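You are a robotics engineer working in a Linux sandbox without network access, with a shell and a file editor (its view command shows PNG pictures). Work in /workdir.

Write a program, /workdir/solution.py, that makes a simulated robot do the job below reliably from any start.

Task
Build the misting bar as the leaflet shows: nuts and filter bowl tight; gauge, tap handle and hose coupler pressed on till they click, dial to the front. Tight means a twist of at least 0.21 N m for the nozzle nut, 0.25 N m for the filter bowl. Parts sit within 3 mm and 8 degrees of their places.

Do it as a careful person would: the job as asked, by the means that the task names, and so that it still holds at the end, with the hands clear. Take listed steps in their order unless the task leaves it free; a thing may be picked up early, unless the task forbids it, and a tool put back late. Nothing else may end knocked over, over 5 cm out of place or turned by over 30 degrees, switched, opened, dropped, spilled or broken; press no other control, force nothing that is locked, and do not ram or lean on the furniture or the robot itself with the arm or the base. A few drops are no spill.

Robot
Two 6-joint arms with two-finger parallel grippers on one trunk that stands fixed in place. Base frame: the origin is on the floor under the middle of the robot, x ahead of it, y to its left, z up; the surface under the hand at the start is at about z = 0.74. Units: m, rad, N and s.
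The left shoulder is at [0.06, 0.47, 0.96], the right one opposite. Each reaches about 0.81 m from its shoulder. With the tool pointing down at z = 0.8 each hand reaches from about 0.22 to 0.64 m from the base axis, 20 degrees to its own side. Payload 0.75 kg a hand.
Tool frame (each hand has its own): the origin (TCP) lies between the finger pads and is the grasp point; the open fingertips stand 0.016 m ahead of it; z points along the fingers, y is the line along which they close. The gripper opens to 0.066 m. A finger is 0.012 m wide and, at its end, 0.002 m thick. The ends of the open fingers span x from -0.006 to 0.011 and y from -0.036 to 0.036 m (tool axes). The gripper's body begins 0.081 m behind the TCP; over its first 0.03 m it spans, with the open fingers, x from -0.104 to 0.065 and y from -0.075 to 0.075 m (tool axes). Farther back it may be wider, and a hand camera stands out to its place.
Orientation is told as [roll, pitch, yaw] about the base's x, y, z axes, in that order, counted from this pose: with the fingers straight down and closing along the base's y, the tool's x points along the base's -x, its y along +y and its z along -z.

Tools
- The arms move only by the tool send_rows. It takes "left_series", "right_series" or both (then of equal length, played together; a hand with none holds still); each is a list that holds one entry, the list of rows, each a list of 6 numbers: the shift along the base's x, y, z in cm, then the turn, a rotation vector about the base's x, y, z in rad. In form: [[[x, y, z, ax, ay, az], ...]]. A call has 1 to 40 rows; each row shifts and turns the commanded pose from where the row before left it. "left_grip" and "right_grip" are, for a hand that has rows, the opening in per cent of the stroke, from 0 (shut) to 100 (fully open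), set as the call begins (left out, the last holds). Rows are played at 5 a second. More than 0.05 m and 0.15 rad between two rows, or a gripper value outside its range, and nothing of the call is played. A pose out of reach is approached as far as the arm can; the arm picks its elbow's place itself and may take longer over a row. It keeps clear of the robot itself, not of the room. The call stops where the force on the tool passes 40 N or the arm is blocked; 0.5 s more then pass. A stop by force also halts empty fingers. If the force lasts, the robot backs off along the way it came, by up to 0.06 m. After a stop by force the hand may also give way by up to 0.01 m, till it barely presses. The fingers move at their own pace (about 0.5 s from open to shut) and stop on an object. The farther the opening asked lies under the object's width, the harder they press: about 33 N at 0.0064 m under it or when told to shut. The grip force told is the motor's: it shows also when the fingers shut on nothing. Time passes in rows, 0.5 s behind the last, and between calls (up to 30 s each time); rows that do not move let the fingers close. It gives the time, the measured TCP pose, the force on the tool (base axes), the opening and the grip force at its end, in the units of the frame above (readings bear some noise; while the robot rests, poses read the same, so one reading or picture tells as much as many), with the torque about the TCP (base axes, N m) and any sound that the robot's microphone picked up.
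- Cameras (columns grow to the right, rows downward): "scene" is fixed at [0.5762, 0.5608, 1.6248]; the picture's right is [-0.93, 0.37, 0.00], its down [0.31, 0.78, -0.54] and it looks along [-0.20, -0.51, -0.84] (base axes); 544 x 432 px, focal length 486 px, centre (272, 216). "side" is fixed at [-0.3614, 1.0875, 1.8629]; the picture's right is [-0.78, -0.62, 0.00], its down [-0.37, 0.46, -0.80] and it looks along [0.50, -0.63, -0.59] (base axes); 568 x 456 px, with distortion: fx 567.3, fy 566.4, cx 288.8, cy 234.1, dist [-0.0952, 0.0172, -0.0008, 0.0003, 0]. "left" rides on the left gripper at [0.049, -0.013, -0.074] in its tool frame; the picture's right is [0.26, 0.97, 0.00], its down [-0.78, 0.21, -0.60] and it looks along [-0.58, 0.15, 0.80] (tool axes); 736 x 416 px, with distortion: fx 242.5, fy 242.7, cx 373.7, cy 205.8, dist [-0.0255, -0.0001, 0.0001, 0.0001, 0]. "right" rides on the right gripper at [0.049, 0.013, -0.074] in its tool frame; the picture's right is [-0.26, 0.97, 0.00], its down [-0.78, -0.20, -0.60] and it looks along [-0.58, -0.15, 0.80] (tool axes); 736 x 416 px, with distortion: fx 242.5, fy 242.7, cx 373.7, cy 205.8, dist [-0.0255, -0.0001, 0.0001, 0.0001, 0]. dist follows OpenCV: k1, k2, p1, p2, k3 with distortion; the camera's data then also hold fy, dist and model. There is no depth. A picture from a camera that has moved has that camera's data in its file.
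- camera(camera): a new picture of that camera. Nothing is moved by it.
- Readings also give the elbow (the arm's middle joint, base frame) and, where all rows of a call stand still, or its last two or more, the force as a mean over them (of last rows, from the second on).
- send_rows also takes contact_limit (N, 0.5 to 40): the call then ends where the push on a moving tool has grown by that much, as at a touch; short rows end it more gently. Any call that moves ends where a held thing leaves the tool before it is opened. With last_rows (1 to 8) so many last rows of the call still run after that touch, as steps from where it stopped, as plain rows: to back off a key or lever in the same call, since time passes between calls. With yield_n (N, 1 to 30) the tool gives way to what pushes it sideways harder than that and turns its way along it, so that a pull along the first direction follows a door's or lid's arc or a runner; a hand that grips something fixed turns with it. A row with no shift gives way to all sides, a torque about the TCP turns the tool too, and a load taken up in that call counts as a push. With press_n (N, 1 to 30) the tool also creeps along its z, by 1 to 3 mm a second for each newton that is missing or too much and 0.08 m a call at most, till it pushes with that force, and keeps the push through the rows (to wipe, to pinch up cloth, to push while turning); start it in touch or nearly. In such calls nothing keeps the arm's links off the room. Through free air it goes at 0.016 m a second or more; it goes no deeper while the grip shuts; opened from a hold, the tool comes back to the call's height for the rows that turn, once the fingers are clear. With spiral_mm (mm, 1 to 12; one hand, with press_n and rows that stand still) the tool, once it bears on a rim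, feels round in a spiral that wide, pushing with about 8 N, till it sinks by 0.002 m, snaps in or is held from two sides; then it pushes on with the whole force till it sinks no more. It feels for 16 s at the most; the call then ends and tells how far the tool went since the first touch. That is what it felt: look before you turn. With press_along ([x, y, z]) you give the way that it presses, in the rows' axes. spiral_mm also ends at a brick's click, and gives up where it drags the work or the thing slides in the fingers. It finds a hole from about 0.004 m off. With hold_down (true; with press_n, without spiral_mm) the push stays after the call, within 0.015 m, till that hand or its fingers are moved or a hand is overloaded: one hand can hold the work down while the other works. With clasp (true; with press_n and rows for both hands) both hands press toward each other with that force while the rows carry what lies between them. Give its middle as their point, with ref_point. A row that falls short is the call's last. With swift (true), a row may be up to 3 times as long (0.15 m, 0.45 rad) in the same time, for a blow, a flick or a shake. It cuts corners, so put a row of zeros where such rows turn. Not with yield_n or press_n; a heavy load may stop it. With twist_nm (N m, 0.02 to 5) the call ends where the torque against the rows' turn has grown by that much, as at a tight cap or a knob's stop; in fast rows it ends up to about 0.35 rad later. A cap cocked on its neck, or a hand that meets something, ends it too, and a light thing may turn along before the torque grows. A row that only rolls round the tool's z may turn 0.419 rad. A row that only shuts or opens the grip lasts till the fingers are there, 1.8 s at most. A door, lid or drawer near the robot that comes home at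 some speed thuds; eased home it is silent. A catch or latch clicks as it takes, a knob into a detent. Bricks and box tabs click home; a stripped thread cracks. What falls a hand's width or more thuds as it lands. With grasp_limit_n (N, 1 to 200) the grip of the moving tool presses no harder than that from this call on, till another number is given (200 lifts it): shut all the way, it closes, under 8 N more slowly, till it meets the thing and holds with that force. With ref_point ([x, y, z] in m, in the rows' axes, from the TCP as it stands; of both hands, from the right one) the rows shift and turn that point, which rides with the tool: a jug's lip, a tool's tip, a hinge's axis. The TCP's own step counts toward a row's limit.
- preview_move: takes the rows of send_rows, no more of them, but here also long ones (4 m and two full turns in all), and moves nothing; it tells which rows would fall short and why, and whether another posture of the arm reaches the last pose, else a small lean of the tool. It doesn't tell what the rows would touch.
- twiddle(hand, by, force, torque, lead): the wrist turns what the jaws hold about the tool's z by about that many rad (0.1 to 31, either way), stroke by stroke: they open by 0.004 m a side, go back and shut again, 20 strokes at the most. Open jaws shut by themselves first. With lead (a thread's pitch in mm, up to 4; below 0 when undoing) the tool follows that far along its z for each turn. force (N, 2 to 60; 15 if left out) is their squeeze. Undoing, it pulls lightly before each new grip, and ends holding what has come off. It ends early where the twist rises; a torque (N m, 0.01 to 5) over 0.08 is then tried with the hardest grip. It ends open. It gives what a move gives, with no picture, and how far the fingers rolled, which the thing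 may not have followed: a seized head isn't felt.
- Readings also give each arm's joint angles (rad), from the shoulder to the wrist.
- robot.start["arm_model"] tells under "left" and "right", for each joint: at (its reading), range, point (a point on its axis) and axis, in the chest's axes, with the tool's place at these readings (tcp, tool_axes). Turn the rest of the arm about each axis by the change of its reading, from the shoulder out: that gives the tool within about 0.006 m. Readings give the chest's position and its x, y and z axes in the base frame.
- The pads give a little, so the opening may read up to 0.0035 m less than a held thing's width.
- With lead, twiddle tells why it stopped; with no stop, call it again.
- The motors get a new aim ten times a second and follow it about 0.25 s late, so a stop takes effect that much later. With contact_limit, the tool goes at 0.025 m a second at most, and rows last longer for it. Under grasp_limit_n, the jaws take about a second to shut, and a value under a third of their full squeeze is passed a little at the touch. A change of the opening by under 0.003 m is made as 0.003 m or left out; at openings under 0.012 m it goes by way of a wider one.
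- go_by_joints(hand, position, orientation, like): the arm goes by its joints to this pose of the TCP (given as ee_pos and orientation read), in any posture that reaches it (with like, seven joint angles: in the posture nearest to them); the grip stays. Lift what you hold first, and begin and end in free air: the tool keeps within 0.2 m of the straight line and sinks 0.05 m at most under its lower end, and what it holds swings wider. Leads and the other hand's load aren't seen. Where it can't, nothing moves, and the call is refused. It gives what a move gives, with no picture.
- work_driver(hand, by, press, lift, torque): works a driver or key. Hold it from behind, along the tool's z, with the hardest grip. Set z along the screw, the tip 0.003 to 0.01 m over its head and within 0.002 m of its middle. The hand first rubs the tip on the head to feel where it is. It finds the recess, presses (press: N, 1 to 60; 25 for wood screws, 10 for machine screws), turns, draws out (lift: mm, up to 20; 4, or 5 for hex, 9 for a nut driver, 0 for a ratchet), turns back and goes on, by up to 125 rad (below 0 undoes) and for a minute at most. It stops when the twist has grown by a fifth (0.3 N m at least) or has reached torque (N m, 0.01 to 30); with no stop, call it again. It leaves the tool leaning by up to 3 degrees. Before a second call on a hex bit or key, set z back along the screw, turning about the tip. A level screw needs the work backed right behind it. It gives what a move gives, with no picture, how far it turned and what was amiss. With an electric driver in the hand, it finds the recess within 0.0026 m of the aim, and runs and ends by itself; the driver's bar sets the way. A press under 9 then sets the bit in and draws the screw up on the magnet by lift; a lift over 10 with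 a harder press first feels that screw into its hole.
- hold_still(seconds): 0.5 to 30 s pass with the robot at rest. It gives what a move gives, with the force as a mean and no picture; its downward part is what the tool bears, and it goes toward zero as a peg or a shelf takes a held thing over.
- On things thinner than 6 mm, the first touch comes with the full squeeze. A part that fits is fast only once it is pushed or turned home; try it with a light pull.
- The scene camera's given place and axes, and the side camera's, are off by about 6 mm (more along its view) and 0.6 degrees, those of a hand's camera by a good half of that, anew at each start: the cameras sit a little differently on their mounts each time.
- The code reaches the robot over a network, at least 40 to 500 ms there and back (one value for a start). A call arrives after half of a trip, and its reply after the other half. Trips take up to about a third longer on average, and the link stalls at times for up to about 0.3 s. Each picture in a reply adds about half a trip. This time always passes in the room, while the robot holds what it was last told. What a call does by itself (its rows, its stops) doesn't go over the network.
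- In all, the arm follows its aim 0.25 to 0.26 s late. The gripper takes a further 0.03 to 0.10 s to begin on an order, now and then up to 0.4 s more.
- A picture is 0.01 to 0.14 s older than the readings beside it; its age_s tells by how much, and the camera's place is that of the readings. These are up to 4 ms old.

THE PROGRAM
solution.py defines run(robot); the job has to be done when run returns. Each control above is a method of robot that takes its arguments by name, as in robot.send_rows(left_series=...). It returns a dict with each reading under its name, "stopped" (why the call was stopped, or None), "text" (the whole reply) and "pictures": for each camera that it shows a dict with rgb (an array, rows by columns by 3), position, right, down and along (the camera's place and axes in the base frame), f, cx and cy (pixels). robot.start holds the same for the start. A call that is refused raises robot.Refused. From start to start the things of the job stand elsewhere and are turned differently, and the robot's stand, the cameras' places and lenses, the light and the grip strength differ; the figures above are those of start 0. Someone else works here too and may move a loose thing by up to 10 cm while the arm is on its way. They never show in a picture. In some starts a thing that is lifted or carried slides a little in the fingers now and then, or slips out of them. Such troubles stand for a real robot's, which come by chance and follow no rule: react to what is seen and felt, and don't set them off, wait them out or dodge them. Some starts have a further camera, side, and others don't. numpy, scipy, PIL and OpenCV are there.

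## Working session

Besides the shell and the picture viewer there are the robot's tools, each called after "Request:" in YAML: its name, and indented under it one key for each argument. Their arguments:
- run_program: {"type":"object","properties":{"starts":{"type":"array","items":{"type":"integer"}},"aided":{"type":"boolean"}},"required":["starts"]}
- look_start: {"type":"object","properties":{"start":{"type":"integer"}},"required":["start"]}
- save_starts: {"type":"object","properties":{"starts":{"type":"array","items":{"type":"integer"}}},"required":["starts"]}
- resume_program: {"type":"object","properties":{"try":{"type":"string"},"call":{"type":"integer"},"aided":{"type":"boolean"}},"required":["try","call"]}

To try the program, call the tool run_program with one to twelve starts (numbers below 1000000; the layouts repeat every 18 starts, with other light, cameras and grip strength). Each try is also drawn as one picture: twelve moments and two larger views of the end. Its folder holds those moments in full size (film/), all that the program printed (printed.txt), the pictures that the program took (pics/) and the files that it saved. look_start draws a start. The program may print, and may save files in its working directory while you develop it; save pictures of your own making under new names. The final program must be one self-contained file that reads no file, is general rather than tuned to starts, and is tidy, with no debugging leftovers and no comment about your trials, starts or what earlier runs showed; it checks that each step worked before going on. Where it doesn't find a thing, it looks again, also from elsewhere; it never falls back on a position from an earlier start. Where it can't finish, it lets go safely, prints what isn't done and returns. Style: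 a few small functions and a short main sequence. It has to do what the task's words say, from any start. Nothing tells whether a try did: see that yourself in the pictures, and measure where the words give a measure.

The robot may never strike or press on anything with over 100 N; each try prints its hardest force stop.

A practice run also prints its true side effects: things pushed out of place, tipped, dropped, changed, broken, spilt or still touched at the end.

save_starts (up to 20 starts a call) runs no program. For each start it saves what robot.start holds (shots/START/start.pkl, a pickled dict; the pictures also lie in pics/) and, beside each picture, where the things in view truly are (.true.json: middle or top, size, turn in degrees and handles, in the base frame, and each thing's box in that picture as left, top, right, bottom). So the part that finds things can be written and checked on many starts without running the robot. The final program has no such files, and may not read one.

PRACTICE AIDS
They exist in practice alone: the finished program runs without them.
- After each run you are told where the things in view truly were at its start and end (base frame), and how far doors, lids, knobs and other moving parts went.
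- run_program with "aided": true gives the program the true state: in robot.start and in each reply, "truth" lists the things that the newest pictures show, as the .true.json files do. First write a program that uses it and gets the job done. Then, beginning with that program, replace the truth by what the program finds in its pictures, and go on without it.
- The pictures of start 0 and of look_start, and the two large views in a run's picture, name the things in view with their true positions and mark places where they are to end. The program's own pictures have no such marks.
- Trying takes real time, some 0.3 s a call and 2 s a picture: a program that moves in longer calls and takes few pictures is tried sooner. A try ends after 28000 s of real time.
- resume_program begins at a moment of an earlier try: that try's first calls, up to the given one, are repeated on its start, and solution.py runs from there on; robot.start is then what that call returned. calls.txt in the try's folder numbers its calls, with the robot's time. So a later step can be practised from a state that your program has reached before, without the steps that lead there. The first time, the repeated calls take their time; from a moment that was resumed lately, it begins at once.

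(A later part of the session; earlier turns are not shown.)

```bash
cd /workdir; cat src/b_parts.py src/c_vision.py
```

```text
# ---------------------------------------------------------------- the parts (mm, z up as fitted, origin at the foot)

LEANS = np.radians([0, 12, 24, 34, 42, 50, 57, 64, 77, 90, 103, 120, 140])


def pinching(point, lean, yaw=0.):
    """The tool's pose when it pinches a point, leaning about the closing line."""
    R = rz(yaw) @ ry(-lean) @ DOWN
    return pose(R, point - R @ PINCH)


class Grasp:
    """A way to hold a part: the tool's pose on it, the width between the fingers and a price."""

    def __init__(self, G, width, price):
        self.G, self.width, self.price, self.opening = G, width, price, min(width + 15 * MM, STROKE)


def pinches(height, width, aside=0., yaw=0., price=0.):
    """The grasps at all leans across a width at a height of a part."""
    return [Grasp(pinching(np.array([0, aside, height]) * MM, lean, yaw) @ pose(p=-UP * shallow * MM), width * MM,
                  price + shallow / 3) for lean in np.r_[LEANS, -LEANS[1:]] for shallow in (0, 2.5)]


class Kind:
    """A kind of part: its shape, the colour that it is found by, the tilts at which it rests and its grasps."""

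    def __init__(self, name, solids, colour, tilts, grasps, symmetry=0, least_gain=60):
        self.name, self.shape, self.colour, self.grasps = name, Shape(solids), colour, grasps
        self.symmetry, self.least_gain = symmetry, least_gain
        self.spins = np.array([pose(rz(2 * np.pi * k / (symmetry or 24))) for k in range(symmetry or 24)])
        self.hull = np.concatenate([self.shape.points(*self.shape.outline(eye, 0.01)[:2])
                                    for eye in np.array([[.2, .2, .2], [-.2, -.2, -.2]])])
        self.height = self.hull[:, 2].max()
        self.middle = UP * self.height / 2
        self.extent = norm(self.hull - self.middle).max()
        self.key_height = min(self.height / 2, 15 * MM)
        turns = [rz(yaw) @ ry(tilt) for tilt in np.radians(tilts)
                 for yaw in (np.arange(18) * np.pi / 9 if symmetry or abs(np.sin(tilt)) > 0.1 else [0])]
        self.rests = [(R, -((self.hull - self.middle) @ R[2]).min()) for R in turns]
        self.stands, self.holders = list(self.rests), []

    def turn_between(self, A, B):
        """The angle between two poses, leaving out turns that the part's symmetry hides."""
        if not self.symmetry:
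            return angle(A[:3, 2], B[:3, 2])
        return min(norm(offset(spun, B)[3:]) for spun in A @ self.spins)

    def levelled(self, M):
        """The same pose of a round part with its y axis level."""
        return M if self.symmetry else M @ pose(rz(np.arctan2(M[2, 1], M[2, 0]) * (abs(M[2, 2]) < 0.99)))


def nozzle(name, rgb):
    return Kind(name, turned(rgb, (0, 5.6), (1, 7.7), (6.1, 7.7), (6.1, 18.9), (9, 18.9), (9, 12.9), (21.4, 12.9),
                             (25.1, 8.9)) + disc(WHITE, 25.1, 5), rgb, (0, 43, 103), pinches(16.5, 12.9))


STRAINER = Kind('tip strainer', turned(MESH, (0, 9.7), (1.6, 11.9), (19.5, 11.9))
                + turned(GREEN, (19.5, 18.9), (28.3, 18.9)) + disc((27, 58, 30), 28.3, 9.2),
                GREEN, (0, 50, 80, 180), pinches(24.5, 18.9))
NOZZLES = {ORANGE: nozzle('orange nozzle', ORANGE), BLUE: nozzle('blue nozzle', BLUE)}
NUT = Kind('nozzle nut', turned(BLACK, (0, 31.5), (18.6, 31.5), (18.6, 30.3), (23.6, 30.3), (25.3, 27.5))
           + disc(DARK, 25.3, 14.2), BLACK, (0, 90), pinches(12, 31), least_gain=250)
RING = Kind('sealing ring', sum((turned(RED, (-4, 5.4), (4, 5.4), at=rz(a) @ [23.5, 0, 2.5], axis=rz(a) @ ALONG_Y)
                                 for a in np.arange(20) * np.pi / 10), []),
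            RED, (0,), pinches(3.5, 4, 23.5) + pinches(3.5, 4, -23.5))
SCREEN = Kind('filter screen', turned(YELLOW, (0, 25.5), (5.6, 25.5)) + turned(MESH, (5.6, 23.5), (47.6, 23.5))
              + turned(YELLOW, (47.6, 25.5), (53.2, 25.5)) + disc((45, 45, 30), 53.2, 17.5)
              + disc((45, 45, 30), -0.1, 17.5), YELLOW, (0, 90), pinches(42, 25))
BOWL = Kind('filter bowl', turned(BLACK, (0, 53.9), (11.4, 53.9)) + turned(GLASS, (11.4, 46.2), (53, 46.2), (56, 43.6)),
            BLACK, (0, 90), pinches(40, 46.2))
GAUGE = Kind('gauge', turned(BRASS, (0, 8.1), (12.5, 8.1), (12.5, 14.9), (22, 14.9))
             + turned(BLACK, (-10.5, 41.4), (10.7, 41.4), at=(0, 0, 42.5), axis=FACING_FRONT)
             + disc(WHITE, 10.7, 38.1, at=(0, 0, 42.5), axis=FACING_FRONT),
             BLACK, (0, 90, -90), pinches(42.5, 41.4) + pinches(42.5, 41.4, yaw=np.pi), 1, 300)
HANDLE = Kind('tap handle', box((0, 0, 6), (13.7, 18, 12), RED) + box((0, 0, 17.8), (9, 43.3, 11.6), RED),
              RED, (0, 100), pinches(18, 9, yaw=np.pi / 2) + pinches(17.8, 43.3, price=1), 2, 150)
COUPLER = Kind('hose coupler', turned(LIME, (0, 28.5), (23, 28.5))
               + turned(GREY, (23, 28.2), (30, 23.4), (30, 11.7), (49, 11.7)), LIME, (0, 90), pinches(15, 28))
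RING.rests.append((np.eye(3), 12 * MM))
GAUGE.stands = GAUGE.rests[18:]
GAUGE.holders = [pose(rz(yaw), np.array([-29.9, -385.2, 3.7]) * MM) for yaw in np.arange(12) * np.pi / 6]


# ---------------------------------------------------------------- vision

OPPONENT = np.array([[.2, .2, .2], [.8, -.8, 0], [.4, .4, -.8]], np.float32)


def is_mat(rgb):
    r, g, b = np.moveaxis(rgb, -1, 0)
    return (g > 1.12 * r) & (b > 1.1 * r) & (np.abs(b - g) < 0.22 * g) & (g > 45) & (g < 2 * r)


def shade(shape, who, normals):
    return shape.rgb[who] * (0.67 + 0.33 * np.maximum(normals[:, 2:], -0.3))


class View:
    """A picture, white-balanced on the mat, with its camera's pose."""

    def __init__(self, picture, C):
        self.lens = {key: value for key, value in picture.items() if key != 'rgb'}
        self.C = C
        rgb = cv2.GaussianBlur(np.asarray(picture['rgb'], np.float32), (0, 0), 0.7)
        mat = rgb[::3, ::3][is_mat(rgb[::3, ::3])]
        self.rgb = rgb * (MAT / np.median(mat, 0)).astype(np.float32) if len(mat) > 300 else rgb
        self.free = np.ones(rgb.shape[:2], np.uint8)

    def distort(self, xy):
        k1, k2, p1, p2 = self.lens.get('dist', np.zeros(4))[:4]
        x, y = xy[..., 0], xy[..., 1]
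        r2 = x * x + y * y
        g = 1 + r2 * (k1 + r2 * k2)
        return np.stack([x * g + 2 * p1 * x * y + p2 * (r2 + 2 * x * x),
                         y * g + p1 * (r2 + 2 * y * y) + 2 * p2 * x * y], -1)

    def scale(self):
        return np.array([self.lens['f'], self.lens.get('fy', self.lens['f'])]), (self.lens['cx'], self.lens['cy'])

    def pixels(self, X, C=None):
        Y, (f, centre) = apply(inv(self.C if C is None else C), X), self.scale()
        uv = self.distort(Y[..., :2] / np.maximum(Y[..., 2:], 0.35 * norm(Y)[..., None])) * f + centre
        return np.where(Y[..., 2:] > 0.35 * norm(Y)[..., None], uv, -999.)

    def rays(self, uv):
        f, centre = self.scale()
        xy = seen = (uv - centre) / f
        for _ in range(6):
            xy = xy + seen - self.distort(xy)
        return unit(np.c_[xy, np.ones(len(xy))]) @ self.C[:3, :3].T

    @staticmethod
    def sample(image, uv):
        flat = uv.reshape(-1, 2).astype(np.float32)
        grid = np.pad(flat, ((0, 1024 - len(flat) % 1024), (0, 0))).reshape(-1, 1024, 2)
        out = cv2.remap(image, grid[..., 0], grid[..., 1], cv2.INTER_LINEAR)
        return out.reshape(-1, *image.shape[2:])[:len(flat)].reshape(uv.shape[:-1] + image.shape[2:])

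    def shows(self, uv):
        return self.sample(self.free, uv) > 0

    def hide_fingers(self, mount, opening):
        """Takes the hand's own fingers out of the picture's usable part."""
        f, centre = self.scale()
        for corners in both_fingers(FINGER_WEDGE, opening) + both_fingers(FINGER_BASE, opening):
            chords = corners[:, None, None] + np.linspace(0, 1, 12)[:, None] * (corners - corners[:, None])[:, :, None]
            Y = apply(inv(mount), chords.reshape(-1, 3))
            xy = (Y[:, :2] / Y[:, 2:])[Y[:, 2] > 0.3 * norm(Y)]
            hull = cv2.convexHull(xy.astype(np.float32))[:, 0]
            ring = hull[:, None] + np.linspace(0, 1, 8)[:, None] * (np.roll(hull, -1, 0) - hull)[:, None]
            cv2.fillPoly(self.free, [np.round(self.distort(ring.reshape(-1, 2)) * f + centre).astype(np.int32)], 0)
        self.free = cv2.erode(self.free, np.ones((3, 3), np.uint8))

    def normals(self, X, neighbours):
        return unit(self.pixels(neighbours) - self.pixels(X))[:, ::-1] * [1, -1]

    def edges(self, shape, others=None, gap=0.025):
        """The shape's visible edge points, their normals in the picture and the colour step due across them."""
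        eye, scene = self.C[:3, 3], shape + others
        j, U, beside = shape.outline(eye, gap)
        keep = self.shows(self.pixels(shape.points(j, U)))
        j, U, X, beside = j[keep], U[keep], shape.points(j, U)[keep], shape.points(j, beside)[keep]
        uv, n = self.pixels(X), self.normals(X, beside)
        who, far, N = scene.cast(eye, self.rays(np.r_[uv - 0.8 * n, uv + 0.8 * n]))
        before, after = (shade(scene, who, N) @ OPPONENT.T).reshape(2, -1, 3)
        who, far, step = who.reshape(2, -1), far.reshape(2, -1) - norm(X - eye), after - before
        keep = (((who == j) & (np.abs(far) < 8 * MM)).any(0) & ((far > -2 * MM) | (who == j)).all(0)
                & (who >= 0).all(0) & (norm(step) > 12))
        self.last_outline = j[keep], U[keep]  # DEV
        return X[keep], n[keep], step[keep]

    def search(self, X, n, step, span):
        """For each edge point, how far along n the colour step most like the one due lies, and a weight."""
        t = np.arange(-span - 2, span + 3)
        uv, along_edge = self.pixels(X)[:, None] + t[:, None] * n[:, None], n[:, None, ::-1] * [1, -1]
        profile = sum(self.sample(self.rgb, uv + k * along_edge) for k in (-1, 0, 1)) @ OPPONENT.T / 3
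        change, free = profile[:, 2:] - profile[:, :-2], self.shows(uv)
        size, like = norm(change), np.einsum('ktc,kc->kt', change, unit(step))
        merit = np.minimum(like ** 2 / (size + 1e-6) / norm(step)[:, None] * 2, 1) * (like > 0.6 * size)
        merit = (merit * (free[:, 2:] & free[:, :-2]))[:, 1:-1]
        merit *= (size[:, 1:-1] >= size[:, 2:]) & (size[:, 1:-1] >= size[:, :-2])
        best, k = (merit * np.exp(-0.5 * (t[2:-2] / span) ** 2)).argmax(1), np.arange(len(X))
        left, peak, right = size[k, best], size[k, best + 1], size[k, best + 2]
        fraction = np.clip(0.5 * (left - right) / np.minimum(left - 2 * peak + right, -1e-6), -.5, .5)
        return t[best + 2] + fraction, np.where((merit[k, best] > 0.2) & (peak > 4), np.minimum(peak / 15, 1), 0)

    def slopes(self, X, n, centre):
        """How the points move along n in the picture under a twist about the centre."""
        uv = self.pixels(X)
        g = np.stack([((self.pixels(X + 1e-5 * e) - uv) * n).sum(1) / 1e-5 for e in np.eye(3)], 1)
        return np.c_[g, np.cross(X - centre, g)]


def align(views, edges_of, centre, prior, spans):
    """The twist about the centre that lays model edges on those in the views.

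    edges_of(view, motion) gives the edges of the moved model; prior is the twist's information matrix.
    Returns the motion, the information that the pictures gave, and the share and number of edge points met."""
    motion, known = np.eye(4), []
    for k, span in enumerate(spans):
        if k % 2 == 0:
            known = [(apply(inv(motion), X), n, step) for X, n, step in (edges_of(v, motion) for v in views)]
        pivot, rows = apply(motion, centre), []
        for view, (X, n, step) in zip(views, known):
            X = apply(motion, X)
            rows.append(np.c_[view.slopes(X, n, pivot), np.transpose(view.search(X, n, step, span))])
        J, d, w = np.split(np.concatenate(rows), [6, 7], 1)
        d, w, x = d[:, 0], w[:, 0], np.zeros(6)
        moved = np.r_[pivot - centre, rotvec(motion[:3, :3])]
        for width in span / np.array([2, 3, 4, 5]):
            weight = w / (1 + ((d - J @ x) / width) ** 2) ** 2 / (2 * width) ** 2
            information = J.T @ (J * weight[:, None])
            x = np.linalg.solve(information + prior, J.T @ (weight * d) - prior @ moved)
        motion = twist(x, pivot) @ motion
    met = ((w > 0) & (np.abs(d - J @ x) < 1)).sum()
    return motion, information, met / max(len(d), 1), met


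def spread(shift, turn):
    """The information matrix of a pose known to within these deviations."""
    return np.diag(1 / np.r_[np.broadcast_to(shift, 3), np.broadcast_to(turn, 3)] ** 2)


def find_mount(pictures, hand):
    """The hand camera's pose in the tool frame, from the fingers' edges in (picture, opening) pairs."""
    views = [View(picture, MOUNT[hand]) for picture, _ in pictures]
    openings = {id(view): opening for view, (_, opening) in zip(views, pictures)}

    def edges_of(view, motion):
        found = []
        for lines, side in zip(both_fingers(FINGER_EDGES, openings[id(view)]), (-1, 1)):
            middle = apply(motion, [3 * MM, side * (openings[id(view)] / 2 + 3 * MM), -15 * MM])
            for (a, b), t in zip(apply(motion, lines), ((.05, .8, 14), (.25, .75, 4), (.06, .7, 14))):
                X = a + np.linspace(*t)[:, None] * (b - a)
                n = view.normals(X, X + 1e-3 * (b - a))
                found.append(np.c_[X, n * np.sign(((view.pixels(X) - view.pixels(middle)) * n).sum(1))[:, None]])
        X, n = np.split(np.concatenate(found), [3], 1)
        return X, n, np.tile([45., -20, -5], (len(X), 1))

    motion = align(views, edges_of, MOUNT[hand][:3, 3], spread(4 * MM, 0.007), (26, 16, 10, 5, 3, 3))[0]
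    return inv(motion) @ MOUNT[hand]


def find_bench(view, shape):
    """A rough camera pose, by matching the mat's pattern seen from above with the bench's."""
    def grid(xs, ys):
        return np.stack(np.broadcast_arrays(xs[:, None], ys[None], 0.), -1)

    cell = 8 * MM
    xs, ys = np.arange(-34, 23) * cell, np.arange(-62, 63) * cell
    model = grid(xs, ys)
    who = shape.cast(UP * 50, unit(model.reshape(-1, 3) - UP * 50))[0].reshape(model.shape[:2])
    pattern = np.where(who == 1, 1, np.where(who == 0, -1, -2)).astype(np.float32)
    seen = np.where(is_mat(view.rgb), 1, -1).astype(np.float32) * view.free
    ground, eye, ranked = grid(np.arange(-54, 43) * cell, np.arange(-92, 93) * cell), view.C[:3, 3], []
    for roll in np.radians([-7, -3.5, 0, 3.5, 7]):
        for pitch in np.radians([-7, -3.5, 0, 3.5, 7]):
            for yaw in np.radians(np.arange(-18, 19, 3)):
                C = twist(np.array([0, 0, 0, roll, pitch, yaw]), eye) @ view.C
                above = view.sample(seen, view.pixels(ground, C))
                match = cv2.matchTemplate(above, pattern, cv2.TM_CCORR)
                i, k = np.unravel_index(match.argmax(), match.shape)
                cover = np.abs(above[i:i + len(xs), k:k + len(ys)] * pattern).sum()
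                ranked.append((2.5 * match[i, k] - 1.5 * cover, shifted(C, model[0, 0] - ground[i, k])))
    return [C for _, C in sorted(ranked, key=lambda entry: -entry[0])[:6]]
```

```bash
cd /workdir; cat src/d_arm.py src/e_find.py src/f_move.py
```

```text
# ---------------------------------------------------------------- an arm: calibration and motion

BENCH_GUESS = pose(p=(0.495, -0.03, 0.748))
ERROR_SD = np.r_[.02, .02, .02, .05, .05, .07, .08, .1, .005, .012, .012, .12, [.5 * MM] * 3, [.003] * 3]
LOOK_NOISE = np.linalg.inv(spread(0.35 * MM, 0.0015))


def screws(points, axes, at):
    """The twists at a point that turns about these axes give."""
    return np.c_[np.cross(axes, at - points), axes].T


class Calibration:
    """Joint offsets, the bench's place and the tool's offset, fitted to where the camera saw itself."""

    def __init__(self, hand):
        self.hand, self.mount = hand, MOUNT[hand]
        self.x, self.covariance, self.sightings = np.zeros(18), np.diag(ERROR_SD ** 2), []

    def frames(self):
        return twist(self.x[6:12], np.zeros(3)) @ inv(BENCH_GUESS), twist(self.x[12:], np.zeros(3))

    def true(self, read):
        """The tool's true pose on the bench for a pose as the robot reads it."""
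        base, tool = self.frames()
        return base @ forward(self.hand, inverse(self.hand, read) + self.x[:6])[0] @ tool

    def joints(self, M):
        """The joint readings at which the tool truly has the pose M."""
        base, tool = self.frames()
        return inverse(self.hand, inv(base) @ M @ inv(tool)) - self.x[:6]

    def read(self, M):
        return forward(self.hand, self.joints(M))[0]

    def camera(self, read):
        """The camera's pose and its derivatives by the calibration's numbers."""
        base, tool = self.frames()
        M, points, axes = forward(self.hand, inverse(self.hand, read) + self.x[:6])
        M = base @ M @ tool
        C, still = M @ self.mount, np.zeros((3, 3))
        return C, np.c_[screws(apply(base, points), axes @ base[:3, :3].T, C[:3, 3]),
                        np.r_[np.eye(3), still], screws(self.x[6:9], np.eye(3), C[:3, 3]),
                        np.r_[M[:3, :3], still], screws(M[:3, 3], M[:3, :3].T, C[:3, 3])]

    def learn(self, read, C, information):
        self.sightings.append((read, C, np.linalg.inv(np.linalg.inv(information + np.eye(6)) + LOOK_NOISE)))
        for _ in range(5 if len(self.sightings) < 6 else 1):
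            H, g = np.diag(ERROR_SD ** -2), -self.x / ERROR_SD ** 2
            for read, C, W in self.sightings:
                expected, A = self.camera(read)
                r = offset(C, expected)
                W = W / (1 + r @ W @ r / 40 * (len(self.sightings) >= 6))
                H, g = H + A.T @ W @ A, g + A.T @ W @ r
            self.covariance = np.linalg.inv(H)
            self.x = self.x + self.covariance @ g

    def place(self, view, read, shape, others=None):
        """Sets the view's camera pose from the bench in its picture and learns from it; tells whether it could."""
        expected, A = self.camera(read)
        doubt = 2 * A @ self.covariance @ A.T + 2 * LOOK_NOISE
        blur = np.sqrt(np.trace(doubt[:3, :3]) / 0.2 ** 2 + np.trace(doubt[3:, 3:])) * view.lens['f']
        view.C, tries = expected, []
        spans = (20, 14, 9, 5, 3, 3) if blur > 5 else (5, 3, 3)
        prior = spread(0.02, 0.06) if blur > 40 else np.linalg.inv(doubt)
        for view.C in find_bench(view, shape) if blur > 40 else [expected]:
            motion, information, share, met = align(
                [view], lambda v, m: v.edges(shape.at(m), others and others.at(m)), view.C[:3, 3], prior, spans)
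            tries.append((share * (met > (150 if blur > 5 else 40)), inv(motion) @ view.C, information))
        share, C, information = max(tries, key=lambda entry: entry[0])
        view.C, view.share, view.blur = (C if share > 0.5 else expected), share, blur
        if share > 0.5:
            self.learn(read, C, information)
        return share > 0.5


# ---------------------------------------------------------------- finding parts

def misfit(seen, due, darkest=0.6):
    """From 0 to 1, how unlike the colour due a colour is, whatever the light on it."""
    k = np.clip((seen * due).sum(-1) / ((due * due).sum(-1) + 1), darkest, 1.35)[..., None]
    return 1 - np.exp(-(norm(seen - k * due) / (11 + 0.11 * norm(k * due))) ** 2)


class Patch:
    """A square of a view round a point, to compare with shapes drawn there."""
    SIZE = 45

    def __init__(self, view, centre, radius, scene):
        self.eye = view.C[:3, 3]
        across = unit(np.cross(centre - self.eye, view.C[:3, 0]))
        self.axes = np.array([across, unit(np.cross(centre - self.eye, across))])
        self.cell = radius / (self.SIZE // 2)
        X = centre + (np.indices((self.SIZE, self.SIZE))[::-1].reshape(2, -1).T * self.cell - radius) @ self.axes
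        self.rays, self.seen = unit(X - self.eye), view.sample(view.rgb, view.pixels(X))
        self.free = view.shows(view.pixels(X))
        who, self.far, N = scene.cast(self.eye, self.rays)
        self.plain, self.gains = np.where(who >= 0, misfit(self.seen, shade(scene, who, N), 0.5), 0.8), {}

    def compare(self, shape):
        """How much better the shape explains the pixels, how many it explains, and how many it covers."""
        who, far, N = shape.cast(self.eye, self.rays)
        front = (far < self.far) & self.free
        wrong = misfit(self.seen[front], shade(shape, who[front], N[front]))
        return np.array([(self.plain[front] - wrong).sum(), (1 - wrong).sum(), front.sum()])

    def slide(self, shape, shifts):
        """Roughly how much better the shape explains the pixels at each of these shifts."""
        who, far, _ = shape.cast(self.eye, self.rays)
        total, square = 0, (self.SIZE, self.SIZE)
        for rgb in set(map(tuple, shape.rgb)):
            if rgb not in self.gains:
                gain = (self.plain - misfit(self.seen, np.array(rgb), 0.45)) * self.free
                self.gains[rgb] = gain.reshape(square).astype(np.float32)
            stencil = ((far < self.far) & (shape.rgb == rgb).all(1)[who]).reshape(square).astype(np.float32)
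            total = total + cv2.filter2D(self.gains[rgb], -1, stencil, borderType=cv2.BORDER_CONSTANT)
        return View.sample(total, shifts @ self.axes.T / self.cell + self.SIZE // 2)


def blobs(view, kind, scene):
    """Points on the table under the patches of a kind's colour that the scene does not explain."""
    rgb, eye = view.rgb[::2, ::2], view.C[:3, 3]
    mask = (misfit(rgb, np.array(kind.colour, np.float32), 0.4) < 0.5) & (view.free[::2, ::2] > 0)
    rays = view.rays(np.argwhere(mask)[:, ::-1] * 2.)
    X = eye + rays * (kind.key_height - eye[2]) / np.minimum(rays[:, 2:], -0.01)
    keep = (rays[:, 2] < -0.3) & on_table(X)
    who, _, N = scene.cast(eye, rays[keep])
    keep[keep] = (who >= 0) & (misfit(rgb[mask][keep], shade(scene, who, N), 0.5) > 0.6)
    mask[mask] = keep
    mask = cv2.morphologyEx(mask.astype(np.uint8), cv2.MORPH_OPEN, np.ones((2, 2), np.uint8))
    _, _, stats, middles = cv2.connectedComponentsWithStats(mask)
    rays = view.rays(middles[1:] * 2 - 1)
    far = (kind.key_height - eye[2]) / np.minimum(rays[:, 2], -0.01)
    area = stats[1:, 4] * (2 * far / view.lens['f']) ** 2
    return [(a, point) for a, point in zip(area, eye + rays * far[:, None]) if a > 25 * MM ** 2]


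def refine(kind, M, views, scene, prior, spans=(6, 4, 3, 3, 2)):
    """The part's pose fitted to its edges in the views, and the share of them that was met."""
    motion, _, share, _ = align(views, lambda v, m: v.edges(kind.shape.at(m @ M), scene, 0.012),
                                apply(M, kind.middle), prior, spans)
    return motion @ M, share


def nearby(scene, point, reach=0.07):
    """The solids that may show round a point."""
    return Shape([s for s, near in zip(scene.solids, norm(scene.pose[:, :3, 3] - point) < scene.radius + reach) if near])


def on_table(X):
    return (np.abs(X[..., 0] + 0.04) < 0.21) & (np.abs(X[..., 1]) < 0.59)


def ground(X):
    """The height of the mat or the table under points."""
    return np.where((np.abs(X[..., 0] + 0.05) < 0.17) & (np.abs(X[..., 1]) < 0.44), 0, TABLE_Z * MM)


def seeing(views, point, most=4):
    return sorted((v for v in views if v.shows(v.pixels(point))), key=lambda v: norm(v.C[:3, 3] - point))[:most]


def recognise(kind, point, views, scene):
    """The resting pose near a point in which a part best explains the views: (gain, match, pose)."""
    scene, views, slack = nearby(scene, point), seeing(views, point), 0.7 * kind.extent
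    if not views:
        return 0, 0, None
    patches = [Patch(v, point, kind.extent + slack, scene) for v in views]
    steps = np.linspace(-slack, slack, 21)
    places = point + np.stack(np.meshgrid(steps, steps, [0, 3.5 * MM]), -1).reshape(-1, 3)
    places[:, 2] += ground(places) - point[2]
    guesses = []
    for R, height in kind.rests:
        centre = np.r_[point[:2], height]
        shape = kind.shape.at(pose(R, centre - R @ kind.middle))
        gains = sum(patch.slide(shape, places + UP * height - centre) for patch in patches)
        guesses.append((gains.max(), pose(R, places[gains.argmax()] + UP * height - R @ kind.middle)))

    def judged(M):
        gain, good, covered = sum(patch.compare(kind.shape.at(M)) for patch in patches)
        return gain / len(patches) * (patches[0].cell / MM) ** 2, good / (covered + 5), M

    chosen = []
    for _, M in sorted(guesses, key=lambda entry: -entry[0]):
        if len(chosen) < 4 and all(kind.turn_between(M, other) > 0.5 for other in chosen):
            chosen.append(M)
    ranked = [judged(M) for M in chosen]
    ranked += [judged(refine(kind, M, views, scene, spread(3 * MM, 0.2))[0]) for _, match, M in ranked if match > 0.4]
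    return max(ranked, key=lambda entry: entry[0])


def detect(kind, views, scene, wanted=lambda point: True):
    """The parts of a kind that the views show on the table, the clearest first: (gain, match, pose)."""
    found, tried = [], []
    for _, point in sorted((blob for v in views for blob in blobs(v, kind, scene)), key=lambda blob: -blob[0]):
        if wanted(point) and all(norm((point - other)[:2]) > 0.6 * kind.extent for other in tried):
            gain, match, M = recognise(kind, point, views, scene)
            tried.append(point)
            if match > 0.55 and gain > kind.least_gain and on_table(M[:3, 3]):
                found.append((gain, match, M))
                tried.append(apply(M, kind.middle))
    kept = []
    for gain, match, M in sorted(found, key=lambda entry: -entry[0]):
        if all(norm(apply(M, kind.middle) - apply(other[2], kind.middle)) > kind.extent for other in kept):
            kept.append((gain, match, M))
    return kept


# ---------------------------------------------------------------- moving an arm

REACH = 0.596
PLAY, PLAY_BY_LOAD = np.array([2.2, 2.2, 6.5, 2.3, 2.8, 1.8]) * 1e-3, np.array([0, 0.028, 0, 0, 0, 0])
SAG = np.array([0, 0.044, 0.025, 0.03, 0.03, 0])
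STIFFNESS = np.array([350., 480., 300., 150., 150., 8.])
CRUISE = 0.17


class Setback(Exception):
    """A move or a check did not come off; the step is begun again."""


class Lost(Setback):
    """A part is not where it was thought to be."""

    def __init__(self, part, how):
        super().__init__(f'the {part.kind.name} {how}')
        self.part = part


def reading(reply, hand):
    roll, pitch, yaw = reply[hand + '_orientation']
    return pose(rz(yaw) @ ry(pitch) @ rx(roll) @ DOWN, reply[hand + '_ee_pos'])


def give(hand, q):
    """How far each joint sags from its aim, and how far it trails it through friction."""
    M, points, axes = forward(hand, q)
    masses = np.array([points[2], points[3], points[3] + 0.1 * M[:3, 2]])
    shares = np.array([[0, 0, 0], [.25, .25, .5], [0, .35, .65], [0, 0, 1], [0, 0, 1], [0, 0, 0]])
    load = (np.cross(shares @ masses - points, -UP) * axes).sum(1)
    return SAG * load, PLAY + PLAY_BY_LOAD * np.abs(load)


def bearing(hand, q):
    """How far each joint's aim must lead for the fingertips to push straight down with one newton."""
    M, points, axes = forward(hand, q)
    return -np.cross(axes, apply(M, PINCH) - points)[:, 2] / STIFFNESS


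def between(A, B, step, turn):
    """Evenly spaced poses after A up to B."""
    d = offset(B, A)
    n = int(max(norm(d[:3]) / step, norm(d[3:]) / turn)) + 1
    return [twist(d * k / n, A[:3, 3]) @ A for k in range(1, n + 1)]


class Arm:
    """One arm with its gripper and camera. Poses given to it are true poses on the bench."""

    def __init__(self, robot, hand):
        self.robot, self.hand, self.calibration = robot, hand, Calibration(hand)
        self.clicks, self.parked, self.pushing, self.held = 0, False, False, None
        self.note(robot.start)
        self.start_afresh()
        self.aim = pose(DOWN, self.aim[:3, 3])

    def note(self, reply):
        self.reply, self.read = reply, reading(reply, self.hand)
        self.width = reply[self.hand + '_grip_width']
        self.force = np.array(reply.get(self.hand + '_mean force', reply[self.hand + '_contact_force']))
        self.torque = np.array(reply[self.hand + '_ft_torque'])
        self.clicks += any(sound in str(reply.get('heard')) for sound in ('snap', 'click'))

    def start_afresh(self):
        """Takes the commanded pose to be the one that holds the hand where it is."""
        self.goal, self.due, self.trail, self.bias = self.read, inverse(self.hand, self.read), np.zeros(6), np.zeros(6)
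        self.aim = forward(self.hand, self.due - give(self.hand, self.due)[0])[0]

    @property
    def pose(self):
        return self.calibration.true(self.read)

    def wrist(self, M):
        """The wrist's place from the shoulder, in the bench's axes."""
        return M[:3, 3] - HAND * M[:3, 2] - apply(self.calibration.frames()[0], shoulder(self.hand))

    def strain(self, M):
        """How awkward a tool pose is for the arm; infinite where it cannot take it."""
        q, reach = self.calibration.joints(M), norm(self.wrist(M))
        room = np.minimum(q - JOINT_LOW, JOINT_HIGH - q).min()
        if reach > REACH or room < 0:
            return np.inf
        return (max(reach - 0.56, 0) / 0.03) ** 2 + (max(0.3 - room, 0) / 0.2) ** 2 + 0.3 * q[3] ** 2 + 0.05 * q[5] ** 2

    def within_reach(self, M):
        """The pose, drawn level toward the shoulder as far as needed."""
        w = self.wrist(M)
        most = np.sqrt(max(REACH ** 2 - w[2] ** 2, 0.01))
        return shifted(M, np.r_[w[:2] * min(most / norm(w[:2]) - 1, 0), 0])

    def rows_to(self, target, last, push):
        """Rows to a pose as the robot reads it, allowing for the joints' sag and friction."""
        self.goal, start, rows = target, forward(self.hand, self.due)[0], []
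        way = [start] + between(start, twist(self.bias, target[:3, 3]) @ target, 0.035, 0.125)
        if last and norm(offset(way[-1], way[-2])[:3]) > 12 * MM:
            way[-1:-1] = [twist(offset(way[-1], way[-2]) * t, way[-2][:3, 3]) @ way[-2] for t in (0.55, 0.85)]
        for M in way[1:]:
            q = inverse(self.hand, M)
            (sag, play), lead = give(self.hand, q), push * bearing(self.hand, q)
            moves = ((q - self.due) * self.trail >= 0) | (np.abs(q - self.due) > (0.8 if push else 0.2) * play)
            self.trail = np.where(moves, np.sign(q - self.due) * play, self.trail)
            if push and not self.pushing:
                self.trail[1:3] = (np.sign(lead) * play)[1:3]
            self.due, self.pushing = np.where(moves, q, self.due), push > 0
            for aim in between(self.aim, forward(self.hand, self.due - sag + self.trail + lead)[0], 0.049, 0.148):
                d = offset(aim, self.aim).round(4)
                self.aim = twist(d, self.aim[:3, 3]) @ self.aim
                rows.append([float(v) for v in np.r_[(d[:3] * 100).round(2), d[3:]]])
        return rows

    def attempt(self, *poses, opening=None, wait=0, rest=0, push=0, **options):
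        """Goes through the poses, pushing down with so many newtons; tells whether it was not stopped."""
        rows = sum((self.rows_to(self.calibration.read(M), M is poses[-1], push) for M in poses), [])
        rows, self.parked = [[0.] * 6] * wait + rows + [[0.] * 6] * rest, False
        if opening is not None:
            options[self.hand + '_grip'] = float(np.clip(opening / STROKE * 100, 0, 100))
        for first in range(0, len(rows), 40):
            self.note(self.robot.send_rows(**{self.hand + '_series': [rows[first:first + 40]]}, **options))
            trace(self, len(rows), push)  # DEV
            if self.reply['stopped'] or 'now the measured one' in self.reply['text']:
                self.start_afresh()
                return False
        return True

    def move(self, *poses, **options):
        if not self.attempt(*poses, **options):
            raise Setback(f"the {self.hand} arm was stopped: {self.reply['stopped']}")

    def trim(self, gain=0.6, height=True):
        """Makes later aims allow for what the hand now misses its pose by."""
        self.bias = self.bias + gain * offset(self.goal, self.read) * [1, 1, height, .6, .6, .6]

    def error(self, M, point=PINCH):
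        now = self.pose
        return np.r_[apply(M, point) - apply(now, point), rotvec(M[:3, :3] @ now[:3, :3].T)]

    def settle(self, M, within=1.2 * MM, tries=5):
        """Goes to a pose in free air and corrects the aim till the hand is there."""
        for _ in range(tries):
            self.move(M)
            d = self.error(M)
            self.trim()
            if norm(d[:3] * [1, 1, 0.6]) < within and norm(d[3:]) < 0.02:
                break

    def sink(self, M, depth, step=3 * MM):
        """Goes down from a pose in steps till the hand meets something; returns the way that is left."""
        lowest = apply(M, PINCH)[2] - depth
        for down in np.linspace(0, depth + 2 * MM, int(depth / step) + 3)[1:]:
            self.move(shifted(M, -UP * down), rest=2)
            lag = -self.error(shifted(M, -UP * down))[2]
            if self.force[2] > 7 or lag > 6 * MM or (self.force[2] > 4 and lag > 1.5 * MM):
                break
            if apply(self.pose, PINCH)[2] < lowest + 0.5 * MM:
                break
            self.trim(0.3, height=False)
        return apply(self.pose, PINCH)[2] - lowest

    def travel(self, M, **options):
        """Goes up, across and down to a pose."""
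        ends = [self.within_reach(shifted(P, UP * max(CRUISE - P[2, 3], 0))) for P in (self.pose, M)]
        q0, q1 = (self.calibration.joints(P) for P in ends)
        n = int(max(norm(ends[1][:3, 3] - ends[0][:3, 3]) / 0.03, np.abs(q1 - q0).max() / 0.1)) + 2
        across = [self.within_reach(pose(self.calibration.true(forward(self.hand, q0 + t * (q1 - q0))[0])[:3, :3],
                                         (1 - t) * ends[0][:3, 3] + t * ends[1][:3, 3])) for t in np.linspace(0, 1, n)]
        self.move(*across, M, rest=1, **options)

    def park(self):
        if not self.parked:
            self.travel(self.calibration.true(pose(DOWN, [0.31, 0.55 * SIDE[self.hand], 1.03])), opening=STROKE)
            self.parked = True

    def grip(self, opening):
        self.move(opening=opening, rest=2)

    def picture(self):
        return self.robot.camera(camera=self.hand)['pictures'][self.hand]

    def view(self, picture, read, opening):
        """A picture of the hand's camera as a view from where the calibration puts it."""
        view = View(picture, self.calibration.camera(read)[0])
        view.hide_fingers(self.calibration.mount, opening)
        return view

    def viewpoint(self, point, heading, tilt):
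        """The tool pose that has a point in clear view, from a heading and with a forward tilt."""
        R = rz(heading) @ ry(-tilt) @ DOWN
        sight = unit(np.array([-0.24, 0.08 * SIDE[self.hand], 0.96]))
        return self.within_reach(pose(R, point - R @ (sight * 0.27 + self.calibration.mount[:3, 3])))
```

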